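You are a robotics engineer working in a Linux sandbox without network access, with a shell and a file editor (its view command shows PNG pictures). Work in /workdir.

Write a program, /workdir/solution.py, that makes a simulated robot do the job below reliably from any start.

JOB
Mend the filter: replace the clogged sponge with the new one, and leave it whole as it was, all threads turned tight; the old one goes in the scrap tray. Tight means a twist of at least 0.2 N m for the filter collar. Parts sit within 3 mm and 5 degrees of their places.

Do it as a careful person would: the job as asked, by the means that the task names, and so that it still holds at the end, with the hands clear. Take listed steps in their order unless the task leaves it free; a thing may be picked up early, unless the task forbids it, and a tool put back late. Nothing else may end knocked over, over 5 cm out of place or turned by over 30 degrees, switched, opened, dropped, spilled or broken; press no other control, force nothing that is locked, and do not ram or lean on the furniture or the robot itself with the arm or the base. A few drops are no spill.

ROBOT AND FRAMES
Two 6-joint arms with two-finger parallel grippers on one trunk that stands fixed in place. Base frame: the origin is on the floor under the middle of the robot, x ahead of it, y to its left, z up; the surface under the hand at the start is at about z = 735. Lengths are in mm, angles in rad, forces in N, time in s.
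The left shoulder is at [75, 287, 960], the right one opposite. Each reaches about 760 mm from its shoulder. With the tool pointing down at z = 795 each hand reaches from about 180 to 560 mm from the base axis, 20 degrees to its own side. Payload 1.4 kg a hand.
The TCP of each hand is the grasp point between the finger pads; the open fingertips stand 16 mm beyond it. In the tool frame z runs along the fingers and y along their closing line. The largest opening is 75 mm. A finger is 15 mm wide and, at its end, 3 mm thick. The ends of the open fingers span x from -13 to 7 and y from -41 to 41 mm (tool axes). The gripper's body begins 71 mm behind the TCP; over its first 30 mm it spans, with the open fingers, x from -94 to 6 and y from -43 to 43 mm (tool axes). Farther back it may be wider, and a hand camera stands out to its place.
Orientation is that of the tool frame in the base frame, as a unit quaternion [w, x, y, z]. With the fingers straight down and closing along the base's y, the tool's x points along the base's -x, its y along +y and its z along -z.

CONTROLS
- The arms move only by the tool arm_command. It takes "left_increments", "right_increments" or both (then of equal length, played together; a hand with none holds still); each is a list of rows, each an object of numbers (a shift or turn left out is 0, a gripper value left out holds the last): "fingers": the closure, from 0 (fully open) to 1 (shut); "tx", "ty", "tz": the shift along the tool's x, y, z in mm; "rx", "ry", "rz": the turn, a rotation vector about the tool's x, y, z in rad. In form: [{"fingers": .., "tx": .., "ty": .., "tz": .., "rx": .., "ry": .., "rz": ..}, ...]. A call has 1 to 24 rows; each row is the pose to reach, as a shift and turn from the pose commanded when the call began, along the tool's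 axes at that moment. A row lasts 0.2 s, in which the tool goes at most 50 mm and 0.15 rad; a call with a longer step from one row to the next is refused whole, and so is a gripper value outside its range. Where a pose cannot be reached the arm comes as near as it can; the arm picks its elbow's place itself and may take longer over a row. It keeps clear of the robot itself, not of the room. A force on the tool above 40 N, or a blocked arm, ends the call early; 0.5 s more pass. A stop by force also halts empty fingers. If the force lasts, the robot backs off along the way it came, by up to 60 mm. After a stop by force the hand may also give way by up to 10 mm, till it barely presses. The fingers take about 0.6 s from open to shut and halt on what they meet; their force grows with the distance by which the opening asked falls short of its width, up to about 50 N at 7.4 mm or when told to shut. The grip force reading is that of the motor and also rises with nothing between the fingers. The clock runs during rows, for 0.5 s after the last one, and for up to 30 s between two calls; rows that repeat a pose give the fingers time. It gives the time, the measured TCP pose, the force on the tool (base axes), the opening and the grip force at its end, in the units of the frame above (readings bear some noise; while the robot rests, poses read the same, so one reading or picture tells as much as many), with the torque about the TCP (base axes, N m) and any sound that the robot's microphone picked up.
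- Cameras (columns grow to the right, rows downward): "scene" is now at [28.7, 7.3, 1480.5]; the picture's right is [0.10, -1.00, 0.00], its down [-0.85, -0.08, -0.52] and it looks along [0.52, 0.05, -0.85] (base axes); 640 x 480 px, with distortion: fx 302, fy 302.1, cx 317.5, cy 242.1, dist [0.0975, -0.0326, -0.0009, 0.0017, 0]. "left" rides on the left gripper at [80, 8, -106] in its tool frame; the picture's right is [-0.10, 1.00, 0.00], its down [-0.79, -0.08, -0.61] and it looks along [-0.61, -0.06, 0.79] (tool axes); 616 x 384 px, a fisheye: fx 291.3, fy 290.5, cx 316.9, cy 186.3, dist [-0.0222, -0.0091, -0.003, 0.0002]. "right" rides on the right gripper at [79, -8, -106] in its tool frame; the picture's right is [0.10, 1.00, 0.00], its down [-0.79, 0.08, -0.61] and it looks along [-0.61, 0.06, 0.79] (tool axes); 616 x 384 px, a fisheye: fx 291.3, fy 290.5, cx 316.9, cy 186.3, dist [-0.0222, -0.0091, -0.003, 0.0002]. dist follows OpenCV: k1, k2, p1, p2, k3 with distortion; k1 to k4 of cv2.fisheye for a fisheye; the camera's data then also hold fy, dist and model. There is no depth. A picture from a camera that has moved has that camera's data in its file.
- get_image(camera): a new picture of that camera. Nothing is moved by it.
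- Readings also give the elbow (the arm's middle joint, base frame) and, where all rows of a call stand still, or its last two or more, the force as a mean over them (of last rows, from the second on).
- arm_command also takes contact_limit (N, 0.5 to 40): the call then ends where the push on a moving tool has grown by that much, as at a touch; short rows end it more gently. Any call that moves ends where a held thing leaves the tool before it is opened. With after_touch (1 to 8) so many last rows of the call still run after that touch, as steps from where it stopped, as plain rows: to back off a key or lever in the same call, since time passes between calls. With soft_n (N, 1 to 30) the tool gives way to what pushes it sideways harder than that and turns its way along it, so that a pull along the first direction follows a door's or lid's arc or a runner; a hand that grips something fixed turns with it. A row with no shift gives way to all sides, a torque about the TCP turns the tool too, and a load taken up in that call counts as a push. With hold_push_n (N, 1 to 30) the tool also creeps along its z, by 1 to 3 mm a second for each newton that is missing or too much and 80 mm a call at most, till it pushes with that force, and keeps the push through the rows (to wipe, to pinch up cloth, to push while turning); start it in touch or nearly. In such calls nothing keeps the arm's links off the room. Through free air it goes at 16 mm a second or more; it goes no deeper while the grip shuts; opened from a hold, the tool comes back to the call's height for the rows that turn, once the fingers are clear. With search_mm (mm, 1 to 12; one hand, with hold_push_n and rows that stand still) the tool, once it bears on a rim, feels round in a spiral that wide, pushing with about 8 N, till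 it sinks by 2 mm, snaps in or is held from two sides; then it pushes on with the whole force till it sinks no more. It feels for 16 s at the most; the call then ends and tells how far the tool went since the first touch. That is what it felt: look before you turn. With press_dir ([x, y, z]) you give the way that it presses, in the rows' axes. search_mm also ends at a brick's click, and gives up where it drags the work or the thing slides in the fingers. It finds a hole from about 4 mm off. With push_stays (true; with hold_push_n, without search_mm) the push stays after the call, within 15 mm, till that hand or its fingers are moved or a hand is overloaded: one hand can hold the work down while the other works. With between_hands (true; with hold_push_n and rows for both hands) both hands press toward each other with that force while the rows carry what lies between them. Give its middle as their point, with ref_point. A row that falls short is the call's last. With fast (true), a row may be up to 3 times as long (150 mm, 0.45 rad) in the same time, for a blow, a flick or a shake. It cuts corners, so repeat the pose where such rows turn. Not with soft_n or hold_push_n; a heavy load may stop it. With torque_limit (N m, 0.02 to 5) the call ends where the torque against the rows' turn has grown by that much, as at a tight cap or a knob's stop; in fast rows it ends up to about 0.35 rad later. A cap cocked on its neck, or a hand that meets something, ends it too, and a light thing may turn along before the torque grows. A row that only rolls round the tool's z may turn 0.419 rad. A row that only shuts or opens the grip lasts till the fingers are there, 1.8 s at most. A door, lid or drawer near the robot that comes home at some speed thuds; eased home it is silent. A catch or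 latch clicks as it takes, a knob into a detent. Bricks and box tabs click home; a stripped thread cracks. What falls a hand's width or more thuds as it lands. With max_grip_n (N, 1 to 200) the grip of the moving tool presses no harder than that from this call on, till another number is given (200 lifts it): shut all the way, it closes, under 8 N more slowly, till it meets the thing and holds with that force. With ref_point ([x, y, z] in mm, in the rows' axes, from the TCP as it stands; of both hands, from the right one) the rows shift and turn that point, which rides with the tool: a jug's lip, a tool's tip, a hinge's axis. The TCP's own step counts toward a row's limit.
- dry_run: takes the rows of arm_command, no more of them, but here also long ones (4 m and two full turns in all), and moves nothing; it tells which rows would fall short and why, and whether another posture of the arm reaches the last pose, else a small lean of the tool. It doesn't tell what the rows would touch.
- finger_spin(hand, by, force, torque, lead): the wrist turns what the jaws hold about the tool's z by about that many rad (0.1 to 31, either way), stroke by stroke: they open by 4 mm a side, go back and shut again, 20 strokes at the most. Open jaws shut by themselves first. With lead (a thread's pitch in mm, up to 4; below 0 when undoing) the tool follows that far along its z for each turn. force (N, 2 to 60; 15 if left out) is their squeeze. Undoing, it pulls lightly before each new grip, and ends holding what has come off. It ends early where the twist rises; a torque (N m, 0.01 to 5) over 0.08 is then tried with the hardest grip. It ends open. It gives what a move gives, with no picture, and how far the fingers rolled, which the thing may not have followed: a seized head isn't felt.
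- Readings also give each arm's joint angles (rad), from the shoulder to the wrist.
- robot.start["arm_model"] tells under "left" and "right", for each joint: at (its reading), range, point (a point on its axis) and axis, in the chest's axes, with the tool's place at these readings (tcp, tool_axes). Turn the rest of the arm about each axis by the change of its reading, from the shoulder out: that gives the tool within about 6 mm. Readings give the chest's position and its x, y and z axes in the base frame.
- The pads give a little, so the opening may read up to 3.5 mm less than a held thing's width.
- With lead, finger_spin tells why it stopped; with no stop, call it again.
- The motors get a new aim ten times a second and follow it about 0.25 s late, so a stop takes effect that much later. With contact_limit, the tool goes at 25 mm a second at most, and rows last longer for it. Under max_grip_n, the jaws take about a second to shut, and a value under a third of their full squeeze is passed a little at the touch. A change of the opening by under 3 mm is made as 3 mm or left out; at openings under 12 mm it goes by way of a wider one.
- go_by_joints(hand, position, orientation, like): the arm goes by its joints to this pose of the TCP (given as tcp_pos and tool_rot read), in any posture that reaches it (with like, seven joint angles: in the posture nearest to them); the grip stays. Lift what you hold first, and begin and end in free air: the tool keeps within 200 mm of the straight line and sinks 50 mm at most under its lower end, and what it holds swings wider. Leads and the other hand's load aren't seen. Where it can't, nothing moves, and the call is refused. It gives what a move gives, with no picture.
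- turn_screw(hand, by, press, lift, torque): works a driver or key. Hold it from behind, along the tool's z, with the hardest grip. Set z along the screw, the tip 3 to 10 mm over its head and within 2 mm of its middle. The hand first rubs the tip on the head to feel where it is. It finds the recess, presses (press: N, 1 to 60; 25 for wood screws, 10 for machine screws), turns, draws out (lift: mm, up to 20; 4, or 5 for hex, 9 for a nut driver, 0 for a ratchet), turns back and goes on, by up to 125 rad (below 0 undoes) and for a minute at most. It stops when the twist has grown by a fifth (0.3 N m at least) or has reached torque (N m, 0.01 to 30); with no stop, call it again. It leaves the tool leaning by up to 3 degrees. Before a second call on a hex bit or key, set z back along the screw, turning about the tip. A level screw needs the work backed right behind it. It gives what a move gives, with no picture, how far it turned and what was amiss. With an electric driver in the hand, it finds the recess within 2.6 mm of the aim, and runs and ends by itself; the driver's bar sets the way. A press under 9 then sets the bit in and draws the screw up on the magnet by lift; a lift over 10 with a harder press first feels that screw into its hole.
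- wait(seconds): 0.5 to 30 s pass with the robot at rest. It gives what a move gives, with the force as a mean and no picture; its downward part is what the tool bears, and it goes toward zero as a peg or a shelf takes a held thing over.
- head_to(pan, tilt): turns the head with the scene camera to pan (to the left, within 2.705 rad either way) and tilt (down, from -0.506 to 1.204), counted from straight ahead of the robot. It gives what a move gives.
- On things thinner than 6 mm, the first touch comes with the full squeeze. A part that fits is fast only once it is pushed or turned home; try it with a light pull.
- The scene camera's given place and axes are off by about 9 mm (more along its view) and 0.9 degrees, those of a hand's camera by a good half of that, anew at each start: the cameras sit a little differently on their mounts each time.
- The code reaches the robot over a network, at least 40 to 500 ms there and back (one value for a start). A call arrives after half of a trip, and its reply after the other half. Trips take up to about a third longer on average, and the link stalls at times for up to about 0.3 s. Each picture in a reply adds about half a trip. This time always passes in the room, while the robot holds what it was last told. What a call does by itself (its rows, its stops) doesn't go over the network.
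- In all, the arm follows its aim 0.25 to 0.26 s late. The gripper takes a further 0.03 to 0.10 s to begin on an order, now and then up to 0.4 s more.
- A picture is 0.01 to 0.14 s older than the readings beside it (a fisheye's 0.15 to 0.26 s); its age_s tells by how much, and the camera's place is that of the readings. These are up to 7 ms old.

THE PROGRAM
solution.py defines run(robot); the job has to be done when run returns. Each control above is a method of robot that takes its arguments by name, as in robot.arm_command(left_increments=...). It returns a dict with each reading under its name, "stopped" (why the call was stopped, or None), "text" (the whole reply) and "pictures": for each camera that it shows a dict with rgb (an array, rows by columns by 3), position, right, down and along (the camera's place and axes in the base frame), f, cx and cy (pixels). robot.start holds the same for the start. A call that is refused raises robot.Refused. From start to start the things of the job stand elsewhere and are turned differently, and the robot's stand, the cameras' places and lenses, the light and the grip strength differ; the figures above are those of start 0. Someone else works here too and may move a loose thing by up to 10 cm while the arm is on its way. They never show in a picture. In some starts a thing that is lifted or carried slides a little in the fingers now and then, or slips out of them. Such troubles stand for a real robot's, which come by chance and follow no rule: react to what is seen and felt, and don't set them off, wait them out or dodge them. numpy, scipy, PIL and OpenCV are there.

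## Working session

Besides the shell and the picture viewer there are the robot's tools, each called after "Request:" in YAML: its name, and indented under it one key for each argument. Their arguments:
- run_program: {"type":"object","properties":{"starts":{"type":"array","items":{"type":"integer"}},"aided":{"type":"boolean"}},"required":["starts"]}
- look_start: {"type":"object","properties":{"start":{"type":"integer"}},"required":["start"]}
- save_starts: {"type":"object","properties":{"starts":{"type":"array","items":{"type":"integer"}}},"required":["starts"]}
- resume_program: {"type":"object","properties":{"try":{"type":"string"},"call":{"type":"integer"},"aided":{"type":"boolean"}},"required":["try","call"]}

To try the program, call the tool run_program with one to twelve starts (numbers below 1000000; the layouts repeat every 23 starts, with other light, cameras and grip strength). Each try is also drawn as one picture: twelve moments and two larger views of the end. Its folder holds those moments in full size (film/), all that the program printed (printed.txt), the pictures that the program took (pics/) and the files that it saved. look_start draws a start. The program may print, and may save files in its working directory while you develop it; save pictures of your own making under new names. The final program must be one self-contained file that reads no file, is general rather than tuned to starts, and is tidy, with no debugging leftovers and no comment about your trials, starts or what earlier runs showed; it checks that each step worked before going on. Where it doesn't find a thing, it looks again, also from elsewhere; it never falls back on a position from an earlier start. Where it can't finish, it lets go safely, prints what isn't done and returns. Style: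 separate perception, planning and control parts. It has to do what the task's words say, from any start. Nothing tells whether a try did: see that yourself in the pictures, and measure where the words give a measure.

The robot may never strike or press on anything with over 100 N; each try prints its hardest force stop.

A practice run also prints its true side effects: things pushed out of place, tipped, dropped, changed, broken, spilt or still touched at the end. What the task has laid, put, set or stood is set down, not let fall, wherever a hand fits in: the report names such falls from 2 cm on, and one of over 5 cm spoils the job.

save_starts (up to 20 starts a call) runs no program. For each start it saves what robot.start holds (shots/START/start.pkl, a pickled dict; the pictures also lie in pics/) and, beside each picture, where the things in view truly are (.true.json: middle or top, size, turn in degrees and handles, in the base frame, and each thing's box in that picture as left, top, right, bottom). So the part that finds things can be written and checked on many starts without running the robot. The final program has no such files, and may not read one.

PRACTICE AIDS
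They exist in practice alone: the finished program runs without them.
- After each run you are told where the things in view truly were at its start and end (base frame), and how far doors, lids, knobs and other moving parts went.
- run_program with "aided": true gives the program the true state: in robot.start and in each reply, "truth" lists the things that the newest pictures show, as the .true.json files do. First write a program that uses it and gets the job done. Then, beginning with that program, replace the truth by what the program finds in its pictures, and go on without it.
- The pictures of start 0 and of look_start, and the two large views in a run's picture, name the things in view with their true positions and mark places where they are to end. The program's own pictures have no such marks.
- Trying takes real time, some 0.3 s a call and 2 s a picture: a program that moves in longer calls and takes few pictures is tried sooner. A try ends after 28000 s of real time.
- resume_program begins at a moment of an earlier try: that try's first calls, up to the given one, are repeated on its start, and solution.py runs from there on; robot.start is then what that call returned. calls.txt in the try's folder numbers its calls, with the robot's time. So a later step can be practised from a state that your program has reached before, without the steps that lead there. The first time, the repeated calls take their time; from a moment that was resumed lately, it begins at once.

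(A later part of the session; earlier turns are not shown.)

```bash
cd /workdir && cat src/c_gripper.py src/d_parts.py
```

```text
# =============================================================================
# Perception: the gripper as its own camera sees it
# =============================================================================

FULL_OPENING = 75.0
TIP_REACH = 16.0  # the fingertips stand this far beyond the TCP
# Outline of a finger from its camera, in tool axes with y from the pad: outer edge, tip, back edge.
FINGER_OUTLINE = np.array([(6, 18.2, -37.5), (6, 7.1, -11), (6, 2.4, 16), (6, 0, 16), (-8, 0, 16), (-33.8, 0, -21.5)])
FINGER_PIECES = (
    [(x, y, z) for z, back, thick in ((17, -9, 3.4), (-11, -28, 8.2)) for x in (7, back) for y in (-0.7, thick)],
    [(x, y, z) for z, back, thick in ((-11, -28, 8.2), (-45, -52, 23), (-66, -70, 26))
     for x in (7, back) for y in (-0.7, thick)],
)
GRIPPER_BODY = [(x, y, z) for x in (-94, 7) for y in (-43, 43) for z in (-110, -58)]


class Gripper:
    """The fingers and their body as convex pieces, for telling what they hide."""

    def __init__(self, tool, opening):
        self.pose = tool
        pieces = [(np.array(piece, float) + (0, opening / 2, 0)) * (1, side, 1)
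                  for piece in FINGER_PIECES for side in (-1, 1)]
        self.planes = [ConvexHull(piece).equations for piece in pieces + [GRIPPER_BODY]]

    def hits(self, origin, rays):
        start, local = self.pose.local(origin), rays @ self.pose.R
        depth = np.full(len(rays), np.inf)
        for planes in self.planes:
            speed = local @ planes[:, :3].T
            speed[np.abs(speed) < 1e-9] = 1e-9
            t = -(planes[:, :3] @ start + planes[:, 3]) / speed
            enter = np.where(speed < 0, t, -np.inf).max(axis=1)
            leave = np.where(speed > 0, t, np.inf).min(axis=1)
            depth = np.minimum(depth, np.where((enter <= leave) & (enter > 0), enter, np.inf))
        return depth, None


def finger_outline(opening):
    """Points on the outline of both fingers, with tangents that run the same way round each."""
    shares = (np.linspace(0.05, 0.9, 10), np.linspace(0.1, 0.9, 10), (0.4, 0.5, 0.6), (0.3, 0.5, 0.7),
              np.linspace(0.1, 1.0, 12))
    points, tangents = [], []
    for side in (-1, 1):
        corners = (FINGER_OUTLINE + (0, opening / 2, 0)) * (1, side, 1)
        for start, end, along in list(zip(corners, corners[1:], shares))[:5 if opening > 40 else 3]:
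            points += [start + share * (end - start) for share in along]
            tangents += [side * unit(end - start)] * len(along)
    return np.array(points), np.array(tangents)


def calibrate_mount(nominal, shots):
    """The camera's true pose on the gripper, from pictures of the fingers: [(picture, opening)].

    Returns the pose and the share of the fingers' outline that was found.
    """
    views = [(View(picture, nominal), *finger_outline(opening)) for picture, opening in shots]

    def mount(error):
        return Pose(nominal.p + error[:3], turn(error[3:] / 200) @ nominal.R)

    def project(error):
        for view, _, _ in views:
            view.pose = mount(error)
        return [view.project(points) for view, points, _ in views]

    def evidence(error, reach):
        found = []
        for (view, points, tangents), pixels in zip(views, project(error)):
            normals = unit(view.project(points + 0.1 * tangents) - pixels)[:, ::-1] * (-1, 1)
            found.append(Edges(view, pixels, normals, np.full(len(points), "dark"), reach))
        return found

    steps = np.arange(-13.5, 13.6, 1.5)
    grid = np.stack(np.meshgrid(steps, steps, steps), axis=-1).reshape(-1, 3)
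    score = np.mean([edges.match(view.project(points[None] - grid[:, None]), 2.0)[1].mean(axis=1)
                     for edges, (view, points, _) in zip(evidence(np.zeros(6), 34), views)], axis=0)
    error = np.r_[grid[np.argmax(score - 0.0003 * (grid ** 2).sum(axis=1))], 0, 0, 0]
    stiffness = np.diag(np.array([4.0, 4.0, 4.0, 1.1, 1.1, 1.1]) ** -2)
    for blur in (2.5, 2.0, 1.5, 1.2, 1.0, 1.0):
        found = evidence(error, 7)
        miss, belief = map(np.concatenate, zip(*[edges.match(edges.pixels, blur) for edges in found]))
        jacobian = np.column_stack([
            np.concatenate([((pixels - edges.pixels) * edges.normals).sum(axis=1) / 0.1
                            for pixels, edges in zip(project(error + 0.1 * e), found)]) for e in np.eye(6)])
        weighted = jacobian.T * belief
        error += np.linalg.solve(weighted @ jacobian + stiffness, weighted @ miss - stiffness @ error)
    return mount(error), float(belief.mean())


# =============================================================================
# Perception: the things of the job
# =============================================================================

BOARD_Z = 744.0
BOARD_HALF = (310.0, 275.0)
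LEAFLET_FACE = Pose((138, 0, 130), turn((0, -1.047, 0)))  # in the board's frame; its x runs up the page
LEAFLET_HALF = (150.0, 210.0)
TRAY_HALF, TRAY_RIM, TRAY_FLOOR = 60.0, 22.0, 4.0

# Shapes as stacks of (radius, bottom, top, colour), from each part's own underside.
FOOT = [(54.6, 0, 10.7, "dark"), (30.4, 10.7, 40, "dark")]
POST = [(12.0, 40, 106, "dark"), (7.5, 106, 122, "dark")]
OLD_SPONGE = [(29, 0, 50, "brown")]
NEW_SPONGE = [(29, 0, 50, "blue")]
COLLAR = [(21.9, -0.7, 14.4, "green")]
TUBE = [(15.6, 0.5, 16.6, "pale"), (11.3, 16.6, 86, "pale")]
# The hard parts from close by, with their top face and its bore, which show in any light.
COLLAR_DETAIL = [(22.3, 0, 4.2, "green"), (19.9, 4.2, 16.6, "green"), (20.0, 16.6, 16.7, "face"),
                 (12.9, 16.7, 16.8, "bore")]
TUBE_DETAIL = [(15.3, 0, 16.1, "pale"), (11.0, 16.1, 84.8, "pale"), (11.1, 84.8, 84.9, "face"),
               (8.6, 84.9, 85.0, "bore")]
SPONGE_BORES = [(13.0, -0.1, 0, "bore"), (13.0, 50, 50.1, "bore")]
NECK_TOP, POST_TOP = (high for _, _, high, _ in POST)

# The plate that the arms are mounted on, which may overhang the board, and the mast of the head.
PLATE = Box(Pose((36, 0, 832)), (125, 437, 28))
TRUNK = (PLATE, Box(Pose((-10, 0, 1200)), (45, 45, 340)))

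GOOD_MATCH, GOOD_FIT = 0.25, 0.42


class Part(Body):
    """A part of the filter. Its pose is None while it is not known where it is."""

    def __init__(self, name, shape, seat, grip_height, grip_width, detail=None, soft=False):
        super().__init__(shape, None)
        self.name, self.detail = name, detail
        self.seat = seat  # height of its underside in the finished filter
        self.grip_height, self.grip_width = grip_height, grip_width
        self.clear_width = min(FULL_OPENING, grip_width + 30)
        self.soft = soft  # it is squashed to its grip width, not gripped hard

    @property
    def reversible(self):
        return len(self.shape) == 1

    def resting_poses(self, point):
        """The ways in which it can stand or lie on the board at a point."""
        ground = level(point) + UP * BOARD_Z
        slope = (self.shape[-1][0] - self.radius) / (self.height - self.shape[0][2] + 1.0)
        turns = np.arange(0, np.pi if self.reversible else 2 * np.pi, np.pi / 8)
        lying = [Pose.along(ground + UP * self.radius - heading(yaw) * self.height / 2, heading(yaw) + UP * slope)
                 for yaw in turns]
        return [Pose(ground)] + lying


class Filter(Body):
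    """The foot with the parts that sit on it."""

    name, detail, soft, reversible = "filter", None, False, False

    def __init__(self, parts):
        super().__init__(FOOT, None)
        self.levels = {}
        for part in parts:
            self.add(part, part.seat)

    @property
    def handle(self):
        """The height and the width at which it can be gripped as a whole."""
        return max([(self.levels[part] + part.grip_height, part.grip_width) for part in self.levels if not part.soft],
                   default=(113.0, 21.0))

    def add(self, part, height):
        self.levels[part] = height
        self._restack()

    def remove(self, part):
        if part in self.levels:
            part.pose = self.pose.raised(self.levels.pop(part))
            self._restack()

    def without(self, part):
        return Body(self._stack([other for other in self.levels if other is not part]), self.pose)

    def resting_poses(self, point):
        return [Pose(level(point) + UP * BOARD_Z)]

    def _stack(self, parts):
        shape = FOOT + [(radius, low + self.levels[part], high + self.levels[part], colour)
                        for part in parts for radius, low, high, colour in part.shape]
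        covered = max(high for _, _, high, _ in shape)
        return shape + [(radius, max(low, covered), high, colour) for radius, low, high, colour in POST
                        if high > covered + 3]

    def _restack(self):
        self.shape = self._stack(self.levels)


class Scene:
    """What is known of where things are."""

    def __init__(self):
        self.old_sponge = Part("clogged sponge", OLD_SPONGE, 40.0, 36.0, 55.0, soft=True)
        self.new_sponge = Part("new sponge", NEW_SPONGE, 40.0, 36.0, 55.0, soft=True)
        self.collar = Part("collar", COLLAR, 90.0, 19.0, 42.0, COLLAR_DETAIL)
        self.tube = Part("lift tube", TUBE, 108.0, 72.0, 20.0, TUBE_DETAIL)
        self.parts = (self.old_sponge, self.new_sponge, self.collar, self.tube)
        self.filter = Filter((self.old_sponge, self.collar, self.tube))
        self.board = self.leaflet = self.tray = None
        self.carried = set()

    def place_board(self, pose):
        self.board = pose
        self.leaflet = Box(pose * LEAFLET_FACE.raised(-90), (LEAFLET_HALF[0] + 5, LEAFLET_HALF[1] + 5, 95))

    def place_tray(self, pose):
        self.tray = Box(pose.raised(TRAY_RIM / 2), (TRAY_HALF, TRAY_HALF, TRAY_RIM / 2))

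    def pose_of(self, part):
        return self.filter.pose.raised(self.filter.levels[part]) if part in self.filter.levels else part.pose

    def host_of(self, part):
        return self.filter if part in self.filter.levels else part

    def in_tray(self, part):
        if self.tray is None or part in self.filter.levels or part in self.carried or part.pose is None:
            return False
        x, y, z = self.tray.pose.local(part.middle)
        return max(abs(x), abs(y)) < TRAY_HALF - (6 if part.pose.axis[2] > 0.98 else 18) and z < 32

    def solids(self, *but):
        """All that stands on the board or belongs to the trunk."""
        loose = [part for part in self.parts if part not in self.filter.levels and part not in self.carried]
        return [solid for solid in (self.filter, self.leaflet, self.tray, *loose, *TRUNK)
                if solid is not None and solid.pose is not None and solid not in but]

    def room(self, points, *but):
        """How much room there is round a tall thing that stands at each of these points."""
        return np.min([solid.distance(points + UP * height) for solid in self.solids(*but) for height in (5, 80, 140)],
                      axis=0)

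    def over_board(self, points, border):
        return (np.abs(self.board.local(points)[:, :2]) < np.add(BOARD_HALF, border)).all(axis=1)

    def floor_points(self, step, border=0.0):
        """Points on the board, and up to border beyond it, where something can stand."""
        points = self.board.apply(plane_grid(BOARD_HALF[0] + border, BOARD_HALF[1] + border, step))
        return points[self.leaflet.distance(points + UP * 10) > 0]


def match_rectangles(view, rectangles, clear, places, yaws, step):
    """The pose on the board's plane at which rectangles best enclose what their images show, where all is clear.

    Each rectangle is (frame, half sizes, image). Returns the pose and its contrast, from 0 to 1.
    """
    along = np.linspace(-0.85, 0.85, 8)
    sides = [(np.column_stack([0 * along + x + y * along, 0 * along + y + x * along, 0 * along]), np.array([x, y, 0]))
             for x, y in ((1, 0), (-1, 0), (0, 1), (0, -1))]
    size = max(max(half) for _, half, _ in rectangles)

    def contrast(places, yaw, band):
        total = 0.0
        for frame, half, image in rectangles:
            probes = [frame.apply(np.vstack([edge * (*half, 0) + sign * band * out for edge, out in sides]))
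                      for sign in (-1, 1)]
            inner, outer = (view.project(ring @ turn(UP * yaw).T + places[:, None]) for ring in probes)
            shown = view.sample(clear, inner) * view.sample(clear, outer)
            change = view.sample(image, inner) - view.sample(image, outer)
            total += (shown * change).mean(axis=1) / np.maximum(shown.mean(axis=1), 0.7)
        return total / len(rectangles)

    while True:
        band = max(step, norm(places.mean(axis=0) - view.pose.p) / 100)
        scores = np.array([contrast(places, yaw, band) + contrast(places, yaw, 2 * band) for yaw in yaws]) / 2
        row, column = np.unravel_index(scores.argmax(), scores.shape)
        if step < 3:
            return Pose.upright(places[column], yaws[row]), float(scores.max())
        step /= 2
        places, yaws = places[column] + plane_grid(3 * step, 3 * step, step), yaws[row] + np.arange(-3, 4) * step / size


def find_board(view):
    """The work board with its leaflet, or None."""
    paper = ((view.tone[..., 2] > -0.4) & (view.tone[..., 1] > -0.2) & (view.tone[..., 0] < 0.12)).astype(np.float32)
    rectangles = [(Pose(), BOARD_HALF, view.share("board")), (LEAFLET_FACE, LEAFLET_HALF, paper)]
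    places = plane_grid(300, 560, 24) + (480, 0, BOARD_Z)
    pose, contrast = match_rectangles(view, rectangles, view.clear(), places, np.arange(-1.5, 1.51, 0.09), 24)
    return pose if contrast > 0.2 else None


def find_tray(view, scene, points):
    """The tray near one of these points and how clearly it shows, or None."""
    others = scene.solids(scene.tray, scene.old_sponge)
    for solid in others:
        points = points[solid.distance(points + UP * 5) > 0.7 * TRAY_HALF]
    points = points[view.open_to(points, [solid for solid in others if isinstance(solid, Box)])]
    if not len(points):
        return None, 0.0
    metal = (1 - view.share("board")) * (1 - view.share("blue")) * (view.tone[..., 2] > -1.6)
    rectangle = (Pose(UP * TRAY_RIM), (TRAY_HALF - 2, TRAY_HALF - 2), metal.astype(np.float32))
    clear = view.clear() * cv2.erode(view.free_of(scene.solids(scene.tray, scene.leaflet)), np.ones((5, 5)))
    pose, contrast = match_rectangles(view, [rectangle], clear, points, np.arange(0, np.pi / 2, 0.2), 10)
    return (pose if contrast > 0.3 else None), contrast


def find_body(view, shape, poses, shifts, others, slack=12.0, lean=0.06, detail=None):
    """The shape as it shows near one of these poses, moved by one of the shifts; or None."""
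    guesses = sorted((Body(shape, pose).seek(view, shifts, others) for pose in poses), key=lambda body: -body.match)
    found = []
    for body in [body for body in guesses[:4] if body.match > max(GOOD_MATCH, 0.7 * guesses[0].match)]:
        rough = body.pose
        body.fit(view, slack, lean, others).fit(view, 4.0, lean / 2, others)
        refined = [Body(detail, start).fit(view, 2.5, lean / 2, others).fit(view, 4.0, lean, others)
                   for start in ((rough, body.pose) if detail else ())]
        found += [(fitted.quality + body.match, fitted) for fitted in refined or [body]]
    best = max(found, key=lambda option: option[0], default=(0, None))[1]
    return best if best and best.quality > GOOD_FIT else None


def find_anywhere(view, scene, thing):
    """A thing wherever it shows on the board, standing or lying; or None."""
    others = scene.solids(thing, *([] if thing is scene.tube else [scene.tray]))
    points = scene.floor_points(5.0, 50.0)
    points = points[view.shows(view.project(points))]
    if not len(points):
        return None
    centre = points[np.linalg.norm(points - np.median(points, axis=0), axis=1).argmin()]
    rough = Body(thing.shape, Pose(centre)).seek(view, points - centre, others)
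    return find_body(view, thing.shape, thing.resting_poses(rough.pose.p), plane_grid(50, 50, 4.0), others, lean=0.1)


def find_held(view, part, pose, opening):
    """A part between the fingers, near the pose at which it was taken; or None."""
    shape = part.shape + SPONGE_BORES if part.soft else part.detail
    squash, play = (min(1.0, opening / (2 * part.radius)), 1.57) if part.soft else (1.0, 0.42)
    body = Body(shape, pose, squash).fit(view, 1.5, 0.03).fit(view, 1.5, 0.05)
    tool = view.gripper.pose
    slides = plane_grid(7, 22, 1.2) @ np.array([pose.R[:, 0], pose.axis, UP])
    guesses = [Body(shape, pose.turned(turn(tool.R[:, 1] * pitch), tool.p), squash).snap(view, slides)
               for pitch in np.linspace(-play, play, 39 if part.soft else 15)]
    for guess in sorted(guesses, key=lambda guess: -guess.match)[:4]:
        if guess.fit(view, 1.5, 0.05).fit(view, 1.5, 0.05).quality > body.quality + 0.04:
            body = guess
    return body if body.quality > (0.58 if part.soft else 0.62) else None


def fills_fingers(view, part):
    """Whether a part's colour shows between the fingers."""
    probes = view.project(view.gripper.pose.apply([plane_grid(10, 10, 5.0) + UP * depth for depth in (0, 15, 30)]))
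    return view.sample(view.share(part.shape[0][3]), probes).mean(axis=1).max() > 0.3


def find_level(view, scene, part, low, high):
    """The height between low and high at which a part shows on the filter's axis, or None."""
    foot = scene.filter.pose
    body = Body(part.shape, foot).seek(view, np.arange(low, high + 0.1)[:, None] * foot.axis)
    body.fit(view, 2.0, 0.01, [Body(FOOT + POST, foot)])
    place = foot.local(body.pose.p)
    return float(place[2]) if body.match > GOOD_MATCH and body.quality > GOOD_FIT and norm(place[:2]) < 5 else None
```

```bash
cd /workdir && cat src/e_planning.py
```

```text
# =============================================================================
# Planning: postures, grips and routes
# =============================================================================

class Trouble(Exception):
    """A step went wrong in a way that another attempt may mend."""


REST = np.array([-0.55, -0.25, 1.75, 1.4, 1.57, 0.0])  # folded, and swung out of the other arm's way
STIFFNESS = np.array([80.0, 80.0, 80.0, 10.0, 10.0, 10.0])  # N m of torque to a rad by which a joint's command leads
LEAST_BEND = 0.5  # of the elbow
ROOM = 32.0  # clearance that is wanted round an arm
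HOLD_RADIUS = 43.0  # where on the foot's disc the second hand presses
# By its own readings, the robot keeps a hand out of this box and this far from the shoulder.
KEEP_OUT, SHOULDER_RADIUS = Box(Pose((0, 0, 432)), (163, 433, 432)), 72.0
# Tilts of the hand with which each part may be held, the best first.
COLLAR_TILTS = (0.25, 0.12, 0.36)
TUBE_TILTS = (0.18, 0.3, 0.45)
SPONGE_TILTS = (0.25, 0.4, 0.1, 0.55, -0.05, 0.7, -0.2, 0.85, -0.32)


def tool_frame(position, yaw, tilt=0.0, tilt_yaw=None):
    """The tool pointing down with its body toward yaw, its fingers then swung by tilt toward tilt_yaw."""
    upright = turn(UP * yaw) @ np.diag([-1.0, 1.0, -1.0])
    return Pose(position, turn(heading((yaw if tilt_yaw is None else tilt_yaw) - np.pi / 2) * tilt) @ upright)


def grip_at(height, tilt, inset=3.5):
    """The tool in a part's own frame; the inset puts the part's axis well within the pads."""
    return tool_frame((-inset, 0, height), 0.0, tilt)


def beads(start, end, radius, count):
    return [(*point, radius) for point in np.linspace(start, end, count)]


# Spheres (x, y, z, radius) in tool axes; a finger's y counts from its pad.
FINGER_BEADS = np.array(
    [(2, 1.5, 12, 4), (-4, 1.5, 12, 4), (1, 2.5, 3, 5), (-10, 2.5, 3, 5)] + beads((0, 4, -9), (-19, 4, -9), 6, 3)
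    + beads((-2, 7, -23), (-28, 7, -23), 8, 3) + beads((-4, 10, -39), (-48, 10, -39), 11, 4)
    + beads((-6, 13, -56), (-88, 13, -56), 14, 5))
HAND_BEADS = np.array(
    [bead for y in (-31, -10, 10, 31) for bead in beads((-6, y, -73), (-92, y, -73), 13, 5)]
    + [(-82, 0, -94, 18)] + beads((-44, 0, -95), (-44, 0, -175), 33, 4)
    + beads((0, 0, -116), (66, 0, -116), 11, 5) + [(86, 0, -113, 22)])


def hand_spheres(tool, opening):
    fingers = FINGER_BEADS + (0, opening / 2, 0, 0)
    hand = np.vstack([fingers, fingers * (1, -1, 1, 1), HAND_BEADS])
    return np.column_stack([tool.apply(hand[:, :3]), hand[:, 3]])


class Kinematics:
    """An arm's chain of joints, from the robot's own description of it."""

    def __init__(self, model, chest):
        self.used = [i for i, (low, high) in enumerate(model["range"]) if high > low]
        self.home = np.array(model["at"])[self.used]
        self.limits = np.array(model["range"])[self.used]
        self.points = chest.apply(np.array(model["point"])[self.used])
        self.axes = unit(np.array(model["axis"])[self.used]) @ chest.R.T
        self.tool = chest * Pose(model["tcp"], Rotation.from_matrix(np.array(model["tool_axes"]).T).as_matrix())
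        self.shoulder = self.points[0]

    def chain(self, q):
        """The tool's pose, and a point on each joint's axis and that axis."""
        R, shift = np.eye(3), np.zeros(3)
        points, axes = np.empty((6, 3)), np.empty((6, 3))
        for i in range(6):
            points[i], axes[i] = R @ self.points[i] + shift, R @ self.axes[i]
            R = R @ turn(self.axes[i] * (q[i] - self.home[i]))
            shift = points[i] - R @ self.points[i]
        return Pose(shift, R) * self.tool, points, axes

    def forward(self, q):
        return self.chain(q)[0]

    def jacobian(self, q):
        """The TCP's shift and the tool's turn for each joint, as columns."""
        tool, points, axes = self.chain(q)
        return np.cross(axes, tool.p - points).T, axes.T

    def inverse(self, pose, seed):
        """Joint angles that come nearest to the pose, and the miss (mm, with 200 mm to a rad)."""
        q = np.array(seed, float)
        for _ in range(30):
            tool, points, axes = self.chain(q)
            miss = np.r_[pose.p - tool.p, 200 * rotvec(pose.R @ tool.R.T)]
            if norm(miss) < 0.02:
                break
            jacobian = np.vstack([np.cross(axes, tool.p - points).T, 200 * axes.T])
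            step = jacobian.T @ np.linalg.solve(jacobian @ jacobian.T + 30 * np.eye(6), miss)
            moved = np.clip(q + step * min(1.0, 0.5 / np.abs(step).max()), *(self.limits + (-0.12, 0.12)).T)
            if np.abs(moved - q).max() < 1e-5:
                break
            q = moved
        return q, norm(miss)

    def spheres(self, q, opening):
        """Spheres (x, y, z, radius) that cover the hand, the wrist and both long links."""
        tool, points, axes = self.chain(q)
        wrist = tool.apply((-44, 0, -168))
        links = (beads(wrist + 58 * axes[4], wrist + 80 * axes[4], 40, 2)
                 + beads(points[3] - 15 * axes[3], points[3] + 15 * axes[3], 38, 2)
                 + beads(points[3], points[2], 42, 7)[1:] + beads(points[2], points[1], 52, 5)[:-1])
        return np.vstack([hand_spheres(tool, opening), links])

    def own_room(self, q, opening):
        """The room between the hand and the robot's body, as the robot itself reckons it."""
        hand = hand_spheres(self.forward(q), opening)
        from_box = KEEP_OUT.distance(hand[:, :3])
        from_box[-1] += 10  # the camera may come nearer
        from_shoulder = np.linalg.norm(hand[:, :3] - self.shoulder, axis=1) - SHOULDER_RADIUS
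        return (np.minimum(from_box, from_shoulder) - hand[:, 3]).min()

    def margin(self, q):
        """How far the joint that is nearest to its end is from it."""
        return np.minimum(q - self.limits[:, 0], self.limits[:, 1] - q).min()

    def within_limits(self, q):
        return np.clip(q, *(self.limits + (0.03, -0.03)).T)


def sphere_gaps(spheres, others):
    return (cdist(spheres[:, :3], others[:, :3]) - others[:, 3]).min(axis=1) - spheres[:, 3]


def best_of(options):
    """Of options that are (cost, choice), the one that costs least."""
    return min(options, key=lambda option: option[0], default=(np.inf, None))


def cheapest(options, failure):
    """The choice that costs least; a Trouble if none can be had."""
    cost, choice = best_of(options)
    if np.isinf(cost):
        raise Trouble(failure)
    return choice


class Planner:
    """Chooses arms, grips, places and routes that are in reach and clear of the scene."""

    def __init__(self, scene, arms):
        self.scene, self.arms = scene, arms

    def other(self, arm):
        return self.arms[arm is self.arms[0]]

    def gaps(self, arm, spheres, ignore, other_spheres):
        """The room round each of an arm's spheres."""
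        centres = spheres[:, :3]
        room = np.min([solid.distance(centres - arm.shift if solid in TRUNK else centres)
                       for solid in self.scene.solids(*ignore)] + [centres[:, 2] - BOARD_Z], axis=0)
        return np.minimum(room - spheres[:, 3], sphere_gaps(spheres, other_spheres) - 8)

    def rate(self, arm, tool, opening, ignore=(), seed=None):
        """The cost of a pose with the other arm at rest (inf if it can't be had), and its joint angles."""
        if seed is None:
            seed = np.array([-arm.side * arm.azimuth(tool.p), 0.6, 1.6, 0.7, 1.57, 0])
        q, miss = arm.solve(tool, seed)
        margin = arm.kinematics.margin(q)
        if miss > 1 or margin < 0.06 or q[2] < LEAST_BEND:
            return np.inf, q
        spheres, own_room = arm.spheres(q, opening), arm.own_room(q, opening)
        gaps = self.gaps(arm, spheres, ignore, self.other(arm).spheres(REST, FULL_OPENING))
        wanted = np.clip(0.25 * np.linalg.norm(spheres[:, :3] - tool.p, axis=1), 2, ROOM)
        shortages = [(0.2 - margin) / 0.1, (1.0 - q[2]) / 0.25, (wanted - gaps).max() / 8, (18 - own_room) / 5]
        return (float((np.maximum(shortages, 0) ** 2).sum()) if gaps.min() > -1 and own_room > 2 else np.inf), q

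    # --- looking ---

    def viewpoints(self, arm, target, thing=None):
        """Rated joint angles from which the hand's camera sees a point."""
        solids, azimuth = self.scene.solids(thing), arm.azimuth(target)
        corners = target + np.array([(0, 0, 0), (30, 0, 0), (-30, 0, 0), (0, 30, 0), (0, -30, 0)])
        for distance, slant, spin in itertools.product((310, 380, 450), (0.6, 0.73, 0.45, 0.95), (0, -0.5, 0.5, -1, 1, -1.5, 1.5)):
            eye = target + distance * (UP * np.cos(slant) - heading(azimuth + spin) * np.sin(slant))
            tool = tool_frame(eye, azimuth + spin, max(0.25, slant - 0.5))
            cost, q = self.rate(arm, tool.shifted(-tool.R @ arm.mount.p), FULL_OPENING)
            hidden = np.any([solid.hits(eye, unit(corners - eye))[0] < distance - 30 for solid in solids], axis=0)
            yield cost + 6 * hidden.mean() + distance / 150 + 3 * abs(slant - 0.6) + 0.6 * abs(spin), q

    # --- taking and placing ---

    def stations(self, arm, pose, grip, rise, ignore, opening=FULL_OPENING):
        """Rated frames of a part at a pose, spun about its axis, to hold it by a grip there and rise mm above."""
        if pose.standing:
            azimuth = arm.azimuth(pose.p)
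            frames = [(abs(spin), Pose.upright(pose.p, azimuth + spin)) for spin in np.arange(-2.4, 2.41, 0.4)]
        else:
            frames = [(0.0, Pose.along(pose.p, pose.axis) * Pose.upright((0, 0, 0), bearing(pose.axis) + spin))
                      for spin in (0, np.pi)]
        for cost, frame in frames:
            low, q = self.rate(arm, frame * grip, opening, ignore)
            if np.isfinite(low):
                yield 0.7 * cost + low + 0.5 * self.rate(arm, (frame * grip).shifted(UP * rise), opening, ignore, q)[0], frame

    def station_cost(self, *arguments):
        return min((cost for cost, _ in self.stations(*arguments)), default=np.inf)

    def pick_arguments(self, part):
        """How far the hand rises over a part that it takes, and what it may come close to."""
        if part in self.scene.filter.levels:
            return POST_TOP + 22 - self.scene.filter.levels[part], (self.scene.filter,)
        return 55.0, (part,)

    @staticmethod
    def way_out(arm):
        """The level shift that brings an arm's load out from under the plate, so that it can be lifted."""
        middle = PLATE.pose.local(arm.load_pose.apply(UP * arm.load.height / 2) - arm.shift)
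        outside = level(middle - np.clip(middle, -PLATE.half, PLATE.half))
        return unit(outside) * max(arm.load.radius + 18 - norm(outside), 0)

    def transfer(self, part, tilts):
        """The arm and the grip with which a part is best taken and brought to where it belongs, or None."""
        scene, best, least = self.scene, None, np.inf
        if not scene.pose_of(part).standing:
            return None
        for arm, tilt in itertools.product(self.arms, tilts):
            grip = grip_at(part.grip_height, tilt)
            cost = 4 * abs(tilt - tilts[0]) + self.station_cost(arm, scene.pose_of(part), grip, *self.pick_arguments(part))
            if cost < least:
                cost += min((extra for extra, _ in self.deliveries(arm, part, grip)), default=np.inf)
            if cost < least:
                best, least = (arm, grip), cost
        return best

    def deliveries(self, arm, part, grip):
        """Rated frames in which a part, held by a grip, is brought to where it belongs."""
        scene = self.scene
        if part is scene.old_sponge:
            floor = scene.tray.pose.raised(TRAY_FLOOR - TRAY_RIM / 2)
            return [(cost + norm(aside) / 6, frame) for aside in plane_grid(14, 14, 14.0)
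                    for cost, frame in self.stations(arm, Pose(floor.apply(aside)), grip, 45, (scene.tray, part))]
        seat = scene.filter.pose.raised(part.seat)
        if part is scene.collar:
            return [(cost, Pose.upright(seat.p, high)) for cost, (_, high) in self.sweeps(arm, grip)]
        return self.stations(arm, seat, grip, POST_TOP + 25 - part.seat, (scene.filter, part))

    def free_places(self, arm, part, count=10):
        """Rated poses on the board to stand a part, well away from all else."""
        points = self.scene.floor_points(20.0, -45.0)
        room = self.scene.room(points, part)
        reach = np.linalg.norm(level(points - arm.kinematics.shoulder), axis=1)
        way = np.linalg.norm(points - (self.scene.filter.pose or self.scene.board).p, axis=1)
        cost = (np.maximum(105 - room, 0) / 22) ** 2 + (np.abs(reach - 370) / 110) ** 2 + way / 250
        return [(cost[i], Pose(points[i])) for i in np.argsort(cost)[:3 * count:3]]

    def parking(self, arm, part, grip, count=10):
        """Rated frames in which a part, held by a grip, can be stood on the board."""
        return [(cost + extra, frame) for cost, place in self.free_places(arm, part, count)
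                for extra, frame in self.stations(arm, place, grip, 50, (part,))]

    def landings(self, arm, part, grip, lying):
        """Rated frames in which to leave a part: upright, leaning so little that it rocks upright, or handily lying."""
        topple = np.arctan2(part.radius, part.height / 2)
        for cost, place in self.free_places(arm, part, 3):
            for lean in np.array([0, 0.28, 0.55] if lying else [0]) * topple * np.sign(grip.axis[0]):
                leaning = Pose(UP * part.radius * abs(np.sin(lean)), turn((0, lean, 0)))
                for extra, frame in self.stations(arm, place, leaning * grip, 50, (part,)):
                    yield cost + extra + 3 * abs(lean) / topple, frame * leaning
            for away in (-1.9, 1.9, np.pi) if lying else ():
                axis = heading(arm.azimuth(place.p) + away)
                pose = Pose.along(place.p + UP * part.radius - axis * part.height / 2, axis)
                for extra, frame in self.stations(arm, pose, grip, 50, (part,)):
                    yield cost + extra + 18, frame

    def rearrangement(self, part):
        """For a part that lies or is hard to get at: the arm and grip to move it with, and its frames from and to."""
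        pose = self.scene.pose_of(part)
        if pose.standing:
            poses, heights, tilts = [pose], [part.grip_height], np.arange(-0.9, 1.1, 0.15)
        else:
            poses = [pose] + [Pose.along(pose.apply(UP * part.height), -pose.axis)] * part.reversible
            heights, tilts = (0.55 * part.height, 0.78 * part.height), np.outer((-1, 1), np.arange(0.7, 2.4, 0.15)).ravel()
        picks = []
        for arm, height, tilt in itertools.product(self.arms, heights, tilts):
            grip = grip_at(height, tilt, 2.0 if pose.standing else np.sign(tilt) * max(18 - part.shape[-1][0], 0))
            cost, frame = min((option for pose in poses for option in self.stations(arm, pose, grip, *self.pick_arguments(part))),
                              key=lambda option: option[0], default=(np.inf, None))
            picks.append((cost + 1.5 * abs(tilt), arm, grip, frame))
        options = [(np.inf, None)]
        for cost, arm, grip, frame in sorted(picks, key=lambda option: option[0]):
            if cost < min(option[0] for option in options) - 2:
                options += [(cost + extra, (arm, grip, frame, landing))
                            for extra, landing in self.landings(arm, part, grip, not pose.standing)]
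        return cheapest(options, f"no hand can get at the {part.name}")

    # --- work on the filter ---

    def overreach(self, points):
        """By how much a filter at these points is too far off for both hands to work on it."""
        reach = [np.linalg.norm(level(points - arm.kinematics.shoulder), axis=-1) for arm in self.arms]
        return np.maximum(np.minimum(*reach) - 480, np.maximum(*reach) - 610)

    def removal(self):
        """For bringing the filter nearer: the arm, its grip, the filter's frame, and the way to a free place."""
        foot = self.scene.filter
        ways = level(self.scene.floor_points(10.0, -60.0) - foot.pose.p)
        room = np.min([self.scene.room(foot.pose.p + share * ways, foot) for share in (0.5, 1.0)], axis=0)
        way = ways[np.argmin(np.linalg.norm(ways, axis=1) + 4 * np.maximum(self.overreach(foot.pose.p + ways) + 14, 0)
                             + 2 * np.maximum(85 - room, 0))]
        options = []
        for arm, tilt in itertools.product(self.arms, np.arange(0.2, 1.0, 0.12)):
            grip = grip_at(foot.handle[0], tilt)
            options += [(cost + 3 * tilt + self.rate(arm, frame.shifted(way) * grip, FULL_OPENING, (foot,))[0], (arm, grip, frame, way))
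                        for cost, frame in self.stations(arm, foot.pose, grip, 50, (foot,))]
        return cheapest(options, "the filter is out of reach")

    @staticmethod
    def softness(arm, q):
        """How far the command has to lead the TCP for each newton of upright force (mm)."""
        shifts, _ = arm.kinematics.jacobian(q + arm.offset)
        return norm(shifts @ arm.straining(UP, q))

    def holds(self, arm):
        """Rated poses, in the foot's frame, with the shut fingertips on the foot's disc."""
        foot = self.scene.filter
        azimuth = arm.azimuth(foot.pose.p)
        stack = Body(foot.shape[1:], foot.pose)
        for side, lean, skew, spin in itertools.product(np.arange(-1.8, 1.81, 0.45), (0.42, 0.55, 0.68), (-0.65, 0, 0.65),
                                                        np.arange(-1.6, 1.61, 0.8)):
            tip = UP * FOOT[0][2] - heading(azimuth + side) * HOLD_RADIUS
            hold = tool_frame(tip, azimuth + spin, lean, azimuth + side + skew).raised(-TIP_REACH)
            cost, q = self.rate(arm, hold.shifted(foot.pose.p), 0.0, (foot,))
            if np.isfinite(cost):
                spheres = arm.spheres(q, 0.0)
                gaps = stack.distance(spheres[:, :3]) - spheres[:, 3]
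                wanted = np.clip(0.2 * np.linalg.norm(spheres[:, :3] - foot.pose.p - tip, axis=1), 4, 14)
                if gaps.min() > 3:
                    yield cost + self.softness(arm, q) + max((wanted - gaps).max() / 3, 0) ** 2, hold, q

    def pulls(self, arm):
        """Rated frames and grips for pulling the tube off."""
        tube = self.scene.tube
        for tilt in TUBE_TILTS:
            grip = grip_at(tube.grip_height, tilt)
            for cost, frame in self.stations(arm, self.scene.pose_of(tube), grip, 60, (self.scene.filter,), 45.0):
                q = self.rate(arm, frame * grip, 45.0)[1]
                yield cost + self.softness(arm, q), frame, grip, q

    def tug(self, shunned):
        """For pulling the tube: the holding arm and its pose on the foot, and the pulling arm's frame and grip."""
        options = []
        for holder in self.arms:
            puller = self.other(holder)
            holds = sorted(self.holds(holder), key=lambda option: option[0])[:60]
            pulls = sorted(self.pulls(puller), key=lambda option: option[0])[:12]
            holding = [np.vstack([holder.spheres(q + holder.straining(-UP * push, q), 0.0) for push in (0, 25)])
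                       for _, _, q in holds]
            for pull_cost, frame, grip, q in pulls:
                pulling = np.vstack([puller.spheres(q + puller.straining(UP * pull, q), 45.0) for pull in (0, 35)])
                for (hold_cost, hold, _), spheres in zip(holds, holding):
                    gap = sphere_gaps(spheres, pulling).min()
                    again = sum(arm is holder and hold.gap(tried)[1] < 0.4 for arm, tried in shunned)
                    cost = pull_cost + hold_cost + max((ROOM - gap) / 10, 0) ** 2 + 3 * again
                    options.append((cost if gap > 5 else np.inf, (holder, hold, frame, grip)))
        return cheapest(options, "the two hands can't both get at the filter")

    def sweeps(self, arm, grip):
        """Rated pairs of yaws between which a hand can swing the collar."""
        collar, foot = self.scene.collar, self.scene.filter
        yaws = arm.azimuth(foot.pose.p) + np.arange(-1.75, 1.76, 0.25)
        down, up = ([self.rate(arm, Pose.upright(foot.pose.p + UP * height, yaw) * grip, 62.0, (foot, collar))[0] for yaw in yaws]
                    for height in (collar.seat + 2, POST_TOP + 22))
        return [(max(down[first:last + 1]) + 0.2 * (up[first] + up[last]) + 16 / (yaws[last] - yaws[first]), (yaws[first], yaws[last]))
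                for first, last in itertools.combinations(range(len(yaws)), 2) if last - first >= 5]

    def strokes(self, arms):
        """For turning the collar: the arm, its grip, and the yaws between which it can sweep."""
        options = []
        for arm, tilt in itertools.product(arms, COLLAR_TILTS):
            grip = grip_at(self.scene.collar.grip_height, tilt)
            options += [(cost + 8 * abs(tilt - COLLAR_TILTS[0]), (arm, grip, *yaws)) for cost, yaws in self.sweeps(arm, grip)]
        return cheapest(options, "no hand can turn the collar")

    # --- routes ---

    def detours(self, arm, q):
        """Ways out of a posture: up or to the arm's own side, folding the arm, or both."""
        def fold(q, share):
            return q + share * np.r_[0, (REST - q)[1:]]

        ways = [[], [fold(q, 0.4)], [fold(q, 1.0)]]
        for shift in ((0, 0, 60), (0, 0, 130), (0, 110 * arm.side, 15)):
            raised, miss = arm.solve(arm.pose_at(q).shifted(shift), q)
            if miss < 1 and raised[2] > LEAST_BEND and arm.kinematics.margin(raised) > 0.04:
                ways += [[raised], [raised, fold(raised, 0.6)]]
        return ways

    def route(self, arm, goal, opening):
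        """Joint angles, a row apart, from where the arm is to a goal."""
        other = self.other(arm)
        other_spheres = np.vstack([other.spheres(q, other.opening) for q in (other.q, other.q + other.lead)])

        def room(q):
            return min(self.gaps(arm, arm.spheres(q, opening), (), other_spheres).min(),
                       arm.own_room(q, opening) + ROOM - 18)

        def rows(corners):
            path = [corners[0]]
            for start, end in zip(corners, corners[1:]):
                shift, angle = arm.pose_at(start).gap(arm.pose_at(end))
                path += list(np.linspace(start, end, int(max(shift / 34, angle / 0.11, np.abs(end - start).max() / 0.12)) + 2)[1:])
            return path

        ends = [(arm.pose_at(q).p, room(q)) for q in (arm.q, goal)]
        paths = sorted((rows([arm.q] + out + back[::-1] + [goal])
                        for out in self.detours(arm, arm.q) for back in self.detours(arm, goal)), key=len)
        best, least = paths[0], np.inf
        for path in paths:
            shortage = 0.0
            for q in path[1:-1]:
                tcp = arm.pose_at(q).p
                wanted = min([ROOM] + [gap - 1 + 0.15 * norm(tcp - end) for end, gap in ends])
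                shortage = max(shortage, wanted - room(q))
                if shortage >= least:
                    break
            if shortage < least:
                best, least = path, shortage
            if least <= 0:
                break
        return best[1:]
```

```bash
cd /workdir && cat src/f_arm.py
```

```text
# =============================================================================
# Control: the arms
# =============================================================================

# How far each joint's command has to lead before friction lets it follow (rad).
DEAD_BAND = np.array([0.008, 0.021, 0.022, 0.022, 0.016, 0.014])
SENSES = np.array(list(itertools.product((-1, 1), repeat=6)))
ROW_SHIFT, ROW_TURN, MAX_ROWS = 45.0, 0.14, 24


class Stopped(Trouble):
    """The robot ended a move early."""


class FellShort(Stopped):
    """It did so because it couldn't reach a pose."""


class Link:
    """The robot's controls, keeping the newest readings."""

    def __init__(self, robot):
        self.robot = robot
        self.readings = dict(robot.start)
        self.sounds = ""
        self.arms = (Arm(self, "left"), Arm(self, "right"))

    def call(self, control, **arguments):
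        try:
            reply = getattr(self.robot, control)(**arguments)
        except self.robot.Refused as refusal:
            raise Trouble(f"{control} was refused: {refusal}") from refusal
        self.readings.update(reply)
        self.sounds += " ".join(re.findall(r"heard:.*", reply["text"]))
        if "time" in reply:
            for arm in self.arms:
                arm.read()
        return reply

    def picture(self, camera):
        return self.call("get_image", camera=camera)["pictures"][camera]

    def play(self, plans, fingers=None, leeway=2, **options):
        """Command the joint angles that plans gives for each arm, in turn.

        A row that falls only a little short is passed over, leeway times at most.
        """
        arms, spaced = list(plans), []
        last = np.array([arm.q + arm.lead for arm in arms])
        for command in np.stack([arm.kinematics.within_limits(plans[arm]) for arm in arms], axis=1):
            steps = [arm.kinematics.forward(a).gap(arm.kinematics.forward(b)) for arm, a, b in zip(arms, last, command)]
            count = int(1.1 * np.max(np.array(steps) / (ROW_SHIFT, ROW_TURN))) + 1
            spaced += list(np.linspace(last, command, count + 1)[1:])
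            last = command
        part = np.array_split(spaced, (len(spaced) - 1) // MAX_ROWS + 1)[0]
        rows = {f"{arm.name}_increments": arm.rows(part[:, i], fingers) for i, arm in enumerate(arms)}
        reply = self.call("arm_command", **rows, **options)
        short = re.search(r"as far as the arm can: row (\d+)(?:.*short by ([\d.]+) mm and ([\d.]+))?", reply["text"])
        done = int(short[1]) if short else len(part)
        for i, arm in enumerate(arms):
            arm.lead = part[done - 1, i] - arm.q
        if reply["stopped"]:
            for arm in self.arms:
                arm.lead = np.zeros(6)
            # Foam that gives way in the grip is taken for lost, though the fingers are still round it.
            lost = re.search(r"row (\d+).*left the tool", reply["stopped"])
            if not lost or arms[0].opening < 30:
                raise Stopped(reply["stopped"])
            done = int(lost[1])
        elif short and not (leeway and short[2] and float(short[2]) <= 6 and float(short[3]) <= 0.04):
            for i, arm in enumerate(arms):
                arm.refused.append(part[done - 1, i])
            raise FellShort("a pose was out of reach")
        if done < len(spaced):
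            rest = {arm: np.array(spaced)[done:, i] for i, arm in enumerate(arms)}
            self.play(rest, fingers, leeway - bool(short), **options)


class Arm:
    """One arm: calibrated poses, and moves that make up for its joints' friction."""

    def __init__(self, link, name):
        start = link.robot.start
        self.link, self.name = link, name
        self.side = 1 if name == "left" else -1
        chest = Pose(start["chest position"], np.array(start["chest axes"]).T)
        self.kinematics = Kinematics(start["arm_model"][name], chest)
        self.offset = np.zeros(6)  # true joint angles minus read ones
        self.shift = np.zeros(3)  # from the arm's own reckoning to the scene's frame
        self.lead = np.zeros(6)  # commanded joint angles minus read ones
        self.load = self.grip = None  # the part that it carries, and the tool in that part's frame
        self.refused = []  # joint angles that the robot wouldn't go to
        self.q = None
        self.read()
        picture = start["pictures"][name]
        axes = np.column_stack([picture["right"], picture["down"], picture["along"]])
        self.nominal_mount = self.tool.inverse() * Pose(picture["position"], Rotation.from_matrix(axes).as_matrix())
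        self.mount = self.nominal_mount
        self.finger_shots = [(picture, self.opening)]
        self.sightings = []

    # --- state ---

    def read(self):
        readings = self.link.readings
        w, x, y, z = readings[f"{self.name}_tool_rot"]
        tool = Pose(readings[f"{self.name}_tcp_pos"], Rotation.from_quat([x, y, z, w]).as_matrix())
        q = self.kinematics.inverse(tool, np.array(readings[f"{self.name}_joint angles"])[self.kinematics.used])[0]
        if self.q is not None:
            self.lead = self.lead - (q - self.q)
        self.q = q
        self.opening = float(readings[f"{self.name}_grip_width"])
        self.torque = np.array(readings[f"{self.name}_ft_torque"])

    def pose_at(self, q):
        return self.kinematics.forward(q + self.offset).shifted(self.shift)

    @property
    def tool(self):
        return self.pose_at(self.q)

    @property
    def load_pose(self):
        return self.tool * self.grip.inverse()

    @property
    def resting(self):
        return np.abs(self.q - REST).max() < 0.1

    def azimuth(self, point):
        return bearing(point - self.kinematics.shoulder)

    def solve(self, pose, seed=None):
        """Read joint angles that put the tool at this pose, and by how much they miss it."""
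        q, miss = self.kinematics.inverse(pose.shifted(-self.shift), (self.q if seed is None else seed) + self.offset)
        return q - self.offset, miss

    def spheres(self, q, opening):
        """Spheres that cover the arm and its load."""
        spheres = self.kinematics.spheres(q + self.offset, opening) + (*self.shift, 0)
        if not self.load:
            return spheres
        rims = [UP * height + radius * heading(yaw) for radius, low, high, _ in self.load.shape
                for height in (low, high) for yaw in np.arange(0, 6.2, np.pi / 4)]
        points = (self.pose_at(q) * self.grip.inverse()).apply(rims + [(0, 0, 0)])
        return np.vstack([spheres, np.column_stack([points, np.zeros(len(points))])])

    def own_room(self, q, opening):
        """How far these joint angles are from being refused, in mm."""
        return min([self.kinematics.own_room(q, opening)] + [45 * np.abs(q - other).max() for other in self.refused])

    def straining(self, force, q):
        """The lead of each joint that makes the tool exert a force (N)."""
        return force @ self.kinematics.jacobian(q + self.offset)[0] / 1000 / STIFFNESS

    # --- the hand's camera ---

    def view(self, floor):
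        picture = self.link.picture(self.name)
        if len(self.finger_shots) < 3 and self.opening > 70 and not self.load:
            self.finger_shots.append((picture, self.opening))
            mount, found = calibrate_mount(self.nominal_mount, self.finger_shots)
            if found > 0.5:
                self.mount = mount
        tool = self.tool
        return View(picture, tool * self.mount, Gripper(tool, self.opening), floor)

    def calibrate(self, pose, lean_error, height_error):
        """Refine the joint offsets from a thing that was just seen at pose and stands upright on the board.

        Returns its pose as the refined arm sees it.
        """
        in_tool = self.tool.inverse() * pose
        self.sightings = self.sightings[-29:] + [(self.q, in_tool, np.array([lean_error, lean_error, height_error]))]

        def misfit(offset):
            rows = [offset / 0.035]
            for age, (q, seen, error) in enumerate(reversed(self.sightings)):
                placed = self.kinematics.forward(q + offset) * seen
                rows.append(np.r_[placed.axis[:2], placed.p[2] - BOARD_Z] / error / (1 + 0.15 * age))
            return np.concatenate(rows)

        for _ in range(4 if len(self.sightings) == 1 else 2):
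            here = misfit(self.offset)
            jacobian = np.column_stack([(misfit(self.offset + 1e-4 * e) - here) / 1e-4 for e in np.eye(6)])
            weighted = jacobian.T / (1 + (here / 3) ** 2)
            self.offset = self.offset - np.linalg.solve(weighted @ jacobian, weighted @ here)
        return self.tool * in_tool

    # --- motion ---

    def rows(self, commands, fingers):
        """Commanded joint angles as the rows of one call."""
        origin = self.kinematics.forward(self.q + self.lead).inverse()
        rows = []
        for command in commands:
            step = origin * self.kinematics.forward(command)
            row = dict(zip(("tx", "ty", "tz", "rx", "ry", "rz"), map(float, np.r_[step.p, rotvec(step.R)])))
            if fingers is not None:
                row["fingers"] = float(np.clip(1 - fingers / FULL_OPENING, 0, 1))
            rows.append(row)
        return rows

    def play(self, commands, fingers=None, **options):
        self.link.play({self: commands}, fingers, **options)

    def trace(self, poses):
        """Joint angles for a run of poses."""
        path = [self.q]
        for pose in poses:
            q, miss = self.solve(pose, path[-1])
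            if miss > 3:
                raise Trouble(f"the {self.name} hand can't reach its pose")
            path.append(q)
        return path[1:]

    def follow(self, path, fingers=None):
        """Run along these joint angles through free air, leading each joint by its dead band."""
        path = np.vstack([self.q, path])
        lead, commands = np.clip(self.lead, -DEAD_BAND, DEAD_BAND), []
        for i in range(1, len(path)):
            ahead = path[min(i + 1, len(path) - 1)] - path[max(i - 2, 0)]
            lead = np.where(np.abs(ahead) > 0.15 * DEAD_BAND, np.sign(ahead) * DEAD_BAND, lead)
            commands.append(path[i] + lead)
        self.play(commands + [commands[-1]] * 2 + [path[-1] + 0.3 * lead], fingers)

    def move(self, pose, pace=25.0, fingers=None):
        """Go straight to a pose, pace mm to a row."""
        origin = self.tool
        shift, angle = origin.gap(pose)
        shares = np.linspace(0, 1, int(max(shift, 250 * angle) / pace) + 2)[1:]
        self.follow(self.trace(origin.toward(pose, share) for share in shares), fingers)

    def retreat(self, way, pace=12.0):
        """Draw the hand away as far along a way as the arm can go."""
        path = [self.q]
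        for share in np.linspace(0, 1, int(norm(way) / pace) + 2)[1:]:
            q = self.solve(self.tool.shifted(share * way), path[-1])[0]
            q[2] = max(q[2], min(self.q[2], LEAST_BEND))
            path.append(q)
        with suppress(FellShort):
            self.follow(path[1:])

    def _descent(self, q):
        """Joint steps for a short way straight down on which every joint slides."""
        shifts, turns = self.kinematics.jacobian(q + self.offset)
        jacobian = np.vstack([shifts, 100 * turns])
        straight = np.linalg.solve(jacobian.T @ jacobian + 300 * np.eye(6), -16 * shifts[2])
        steps = SENSES * np.maximum(SENSES * straight, 1.3 * DEAD_BAND)
        errors = (steps - straight) @ jacobian.T * (1, 1, 0.4, 1, 1, 1)
        return steps[np.linalg.norm(errors, axis=1).argmin()]

    def settle(self, pose, tolerance=1.0, blocked=12.0):
        """Come down on a pose from a little above, all joints sliding, till the readings agree with it.

        A tool that stays more than blocked mm over the pose is taken to rest on something and isn't driven harder.
        """
        goal = self.trace([pose])[0]
        step = self._descent(goal)
        band = np.sign(step) * DEAD_BAND
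        for _ in range(3):
            shift, angle = self.tool.gap(pose)
            if shift < tolerance and angle < 0.015 * tolerance:
                return
            down = np.linspace(goal - step - band, goal + band, 4)
            self.play([down[0], *down, down[-1], down[-1], goal + 0.3 * band])
            if self.tool.p[2] - pose.p[2] < blocked:
                self.lead = 0.3 * band

    def bear(self, path, force):
        """Run along these joint angles while the tool exerts a force."""
        commands = []
        for i, q in enumerate(path):
            ahead = path[min(i + 1, len(path) - 1)] - path[max(i - 1, 0)]
            commands.append(q + np.clip(ahead / 0.3, -DEAD_BAND, DEAD_BAND) + self.straining(force, q))
        self.play(commands + [commands[-1]])

    def relax(self):
        """Take all strain off the joints."""
        self.play([self.q] * 2)

    def set_fingers(self, opening, squeeze=200.0):
        self.play([self.q + self.lead] * 2, opening, max_grip_n=squeeze)
```

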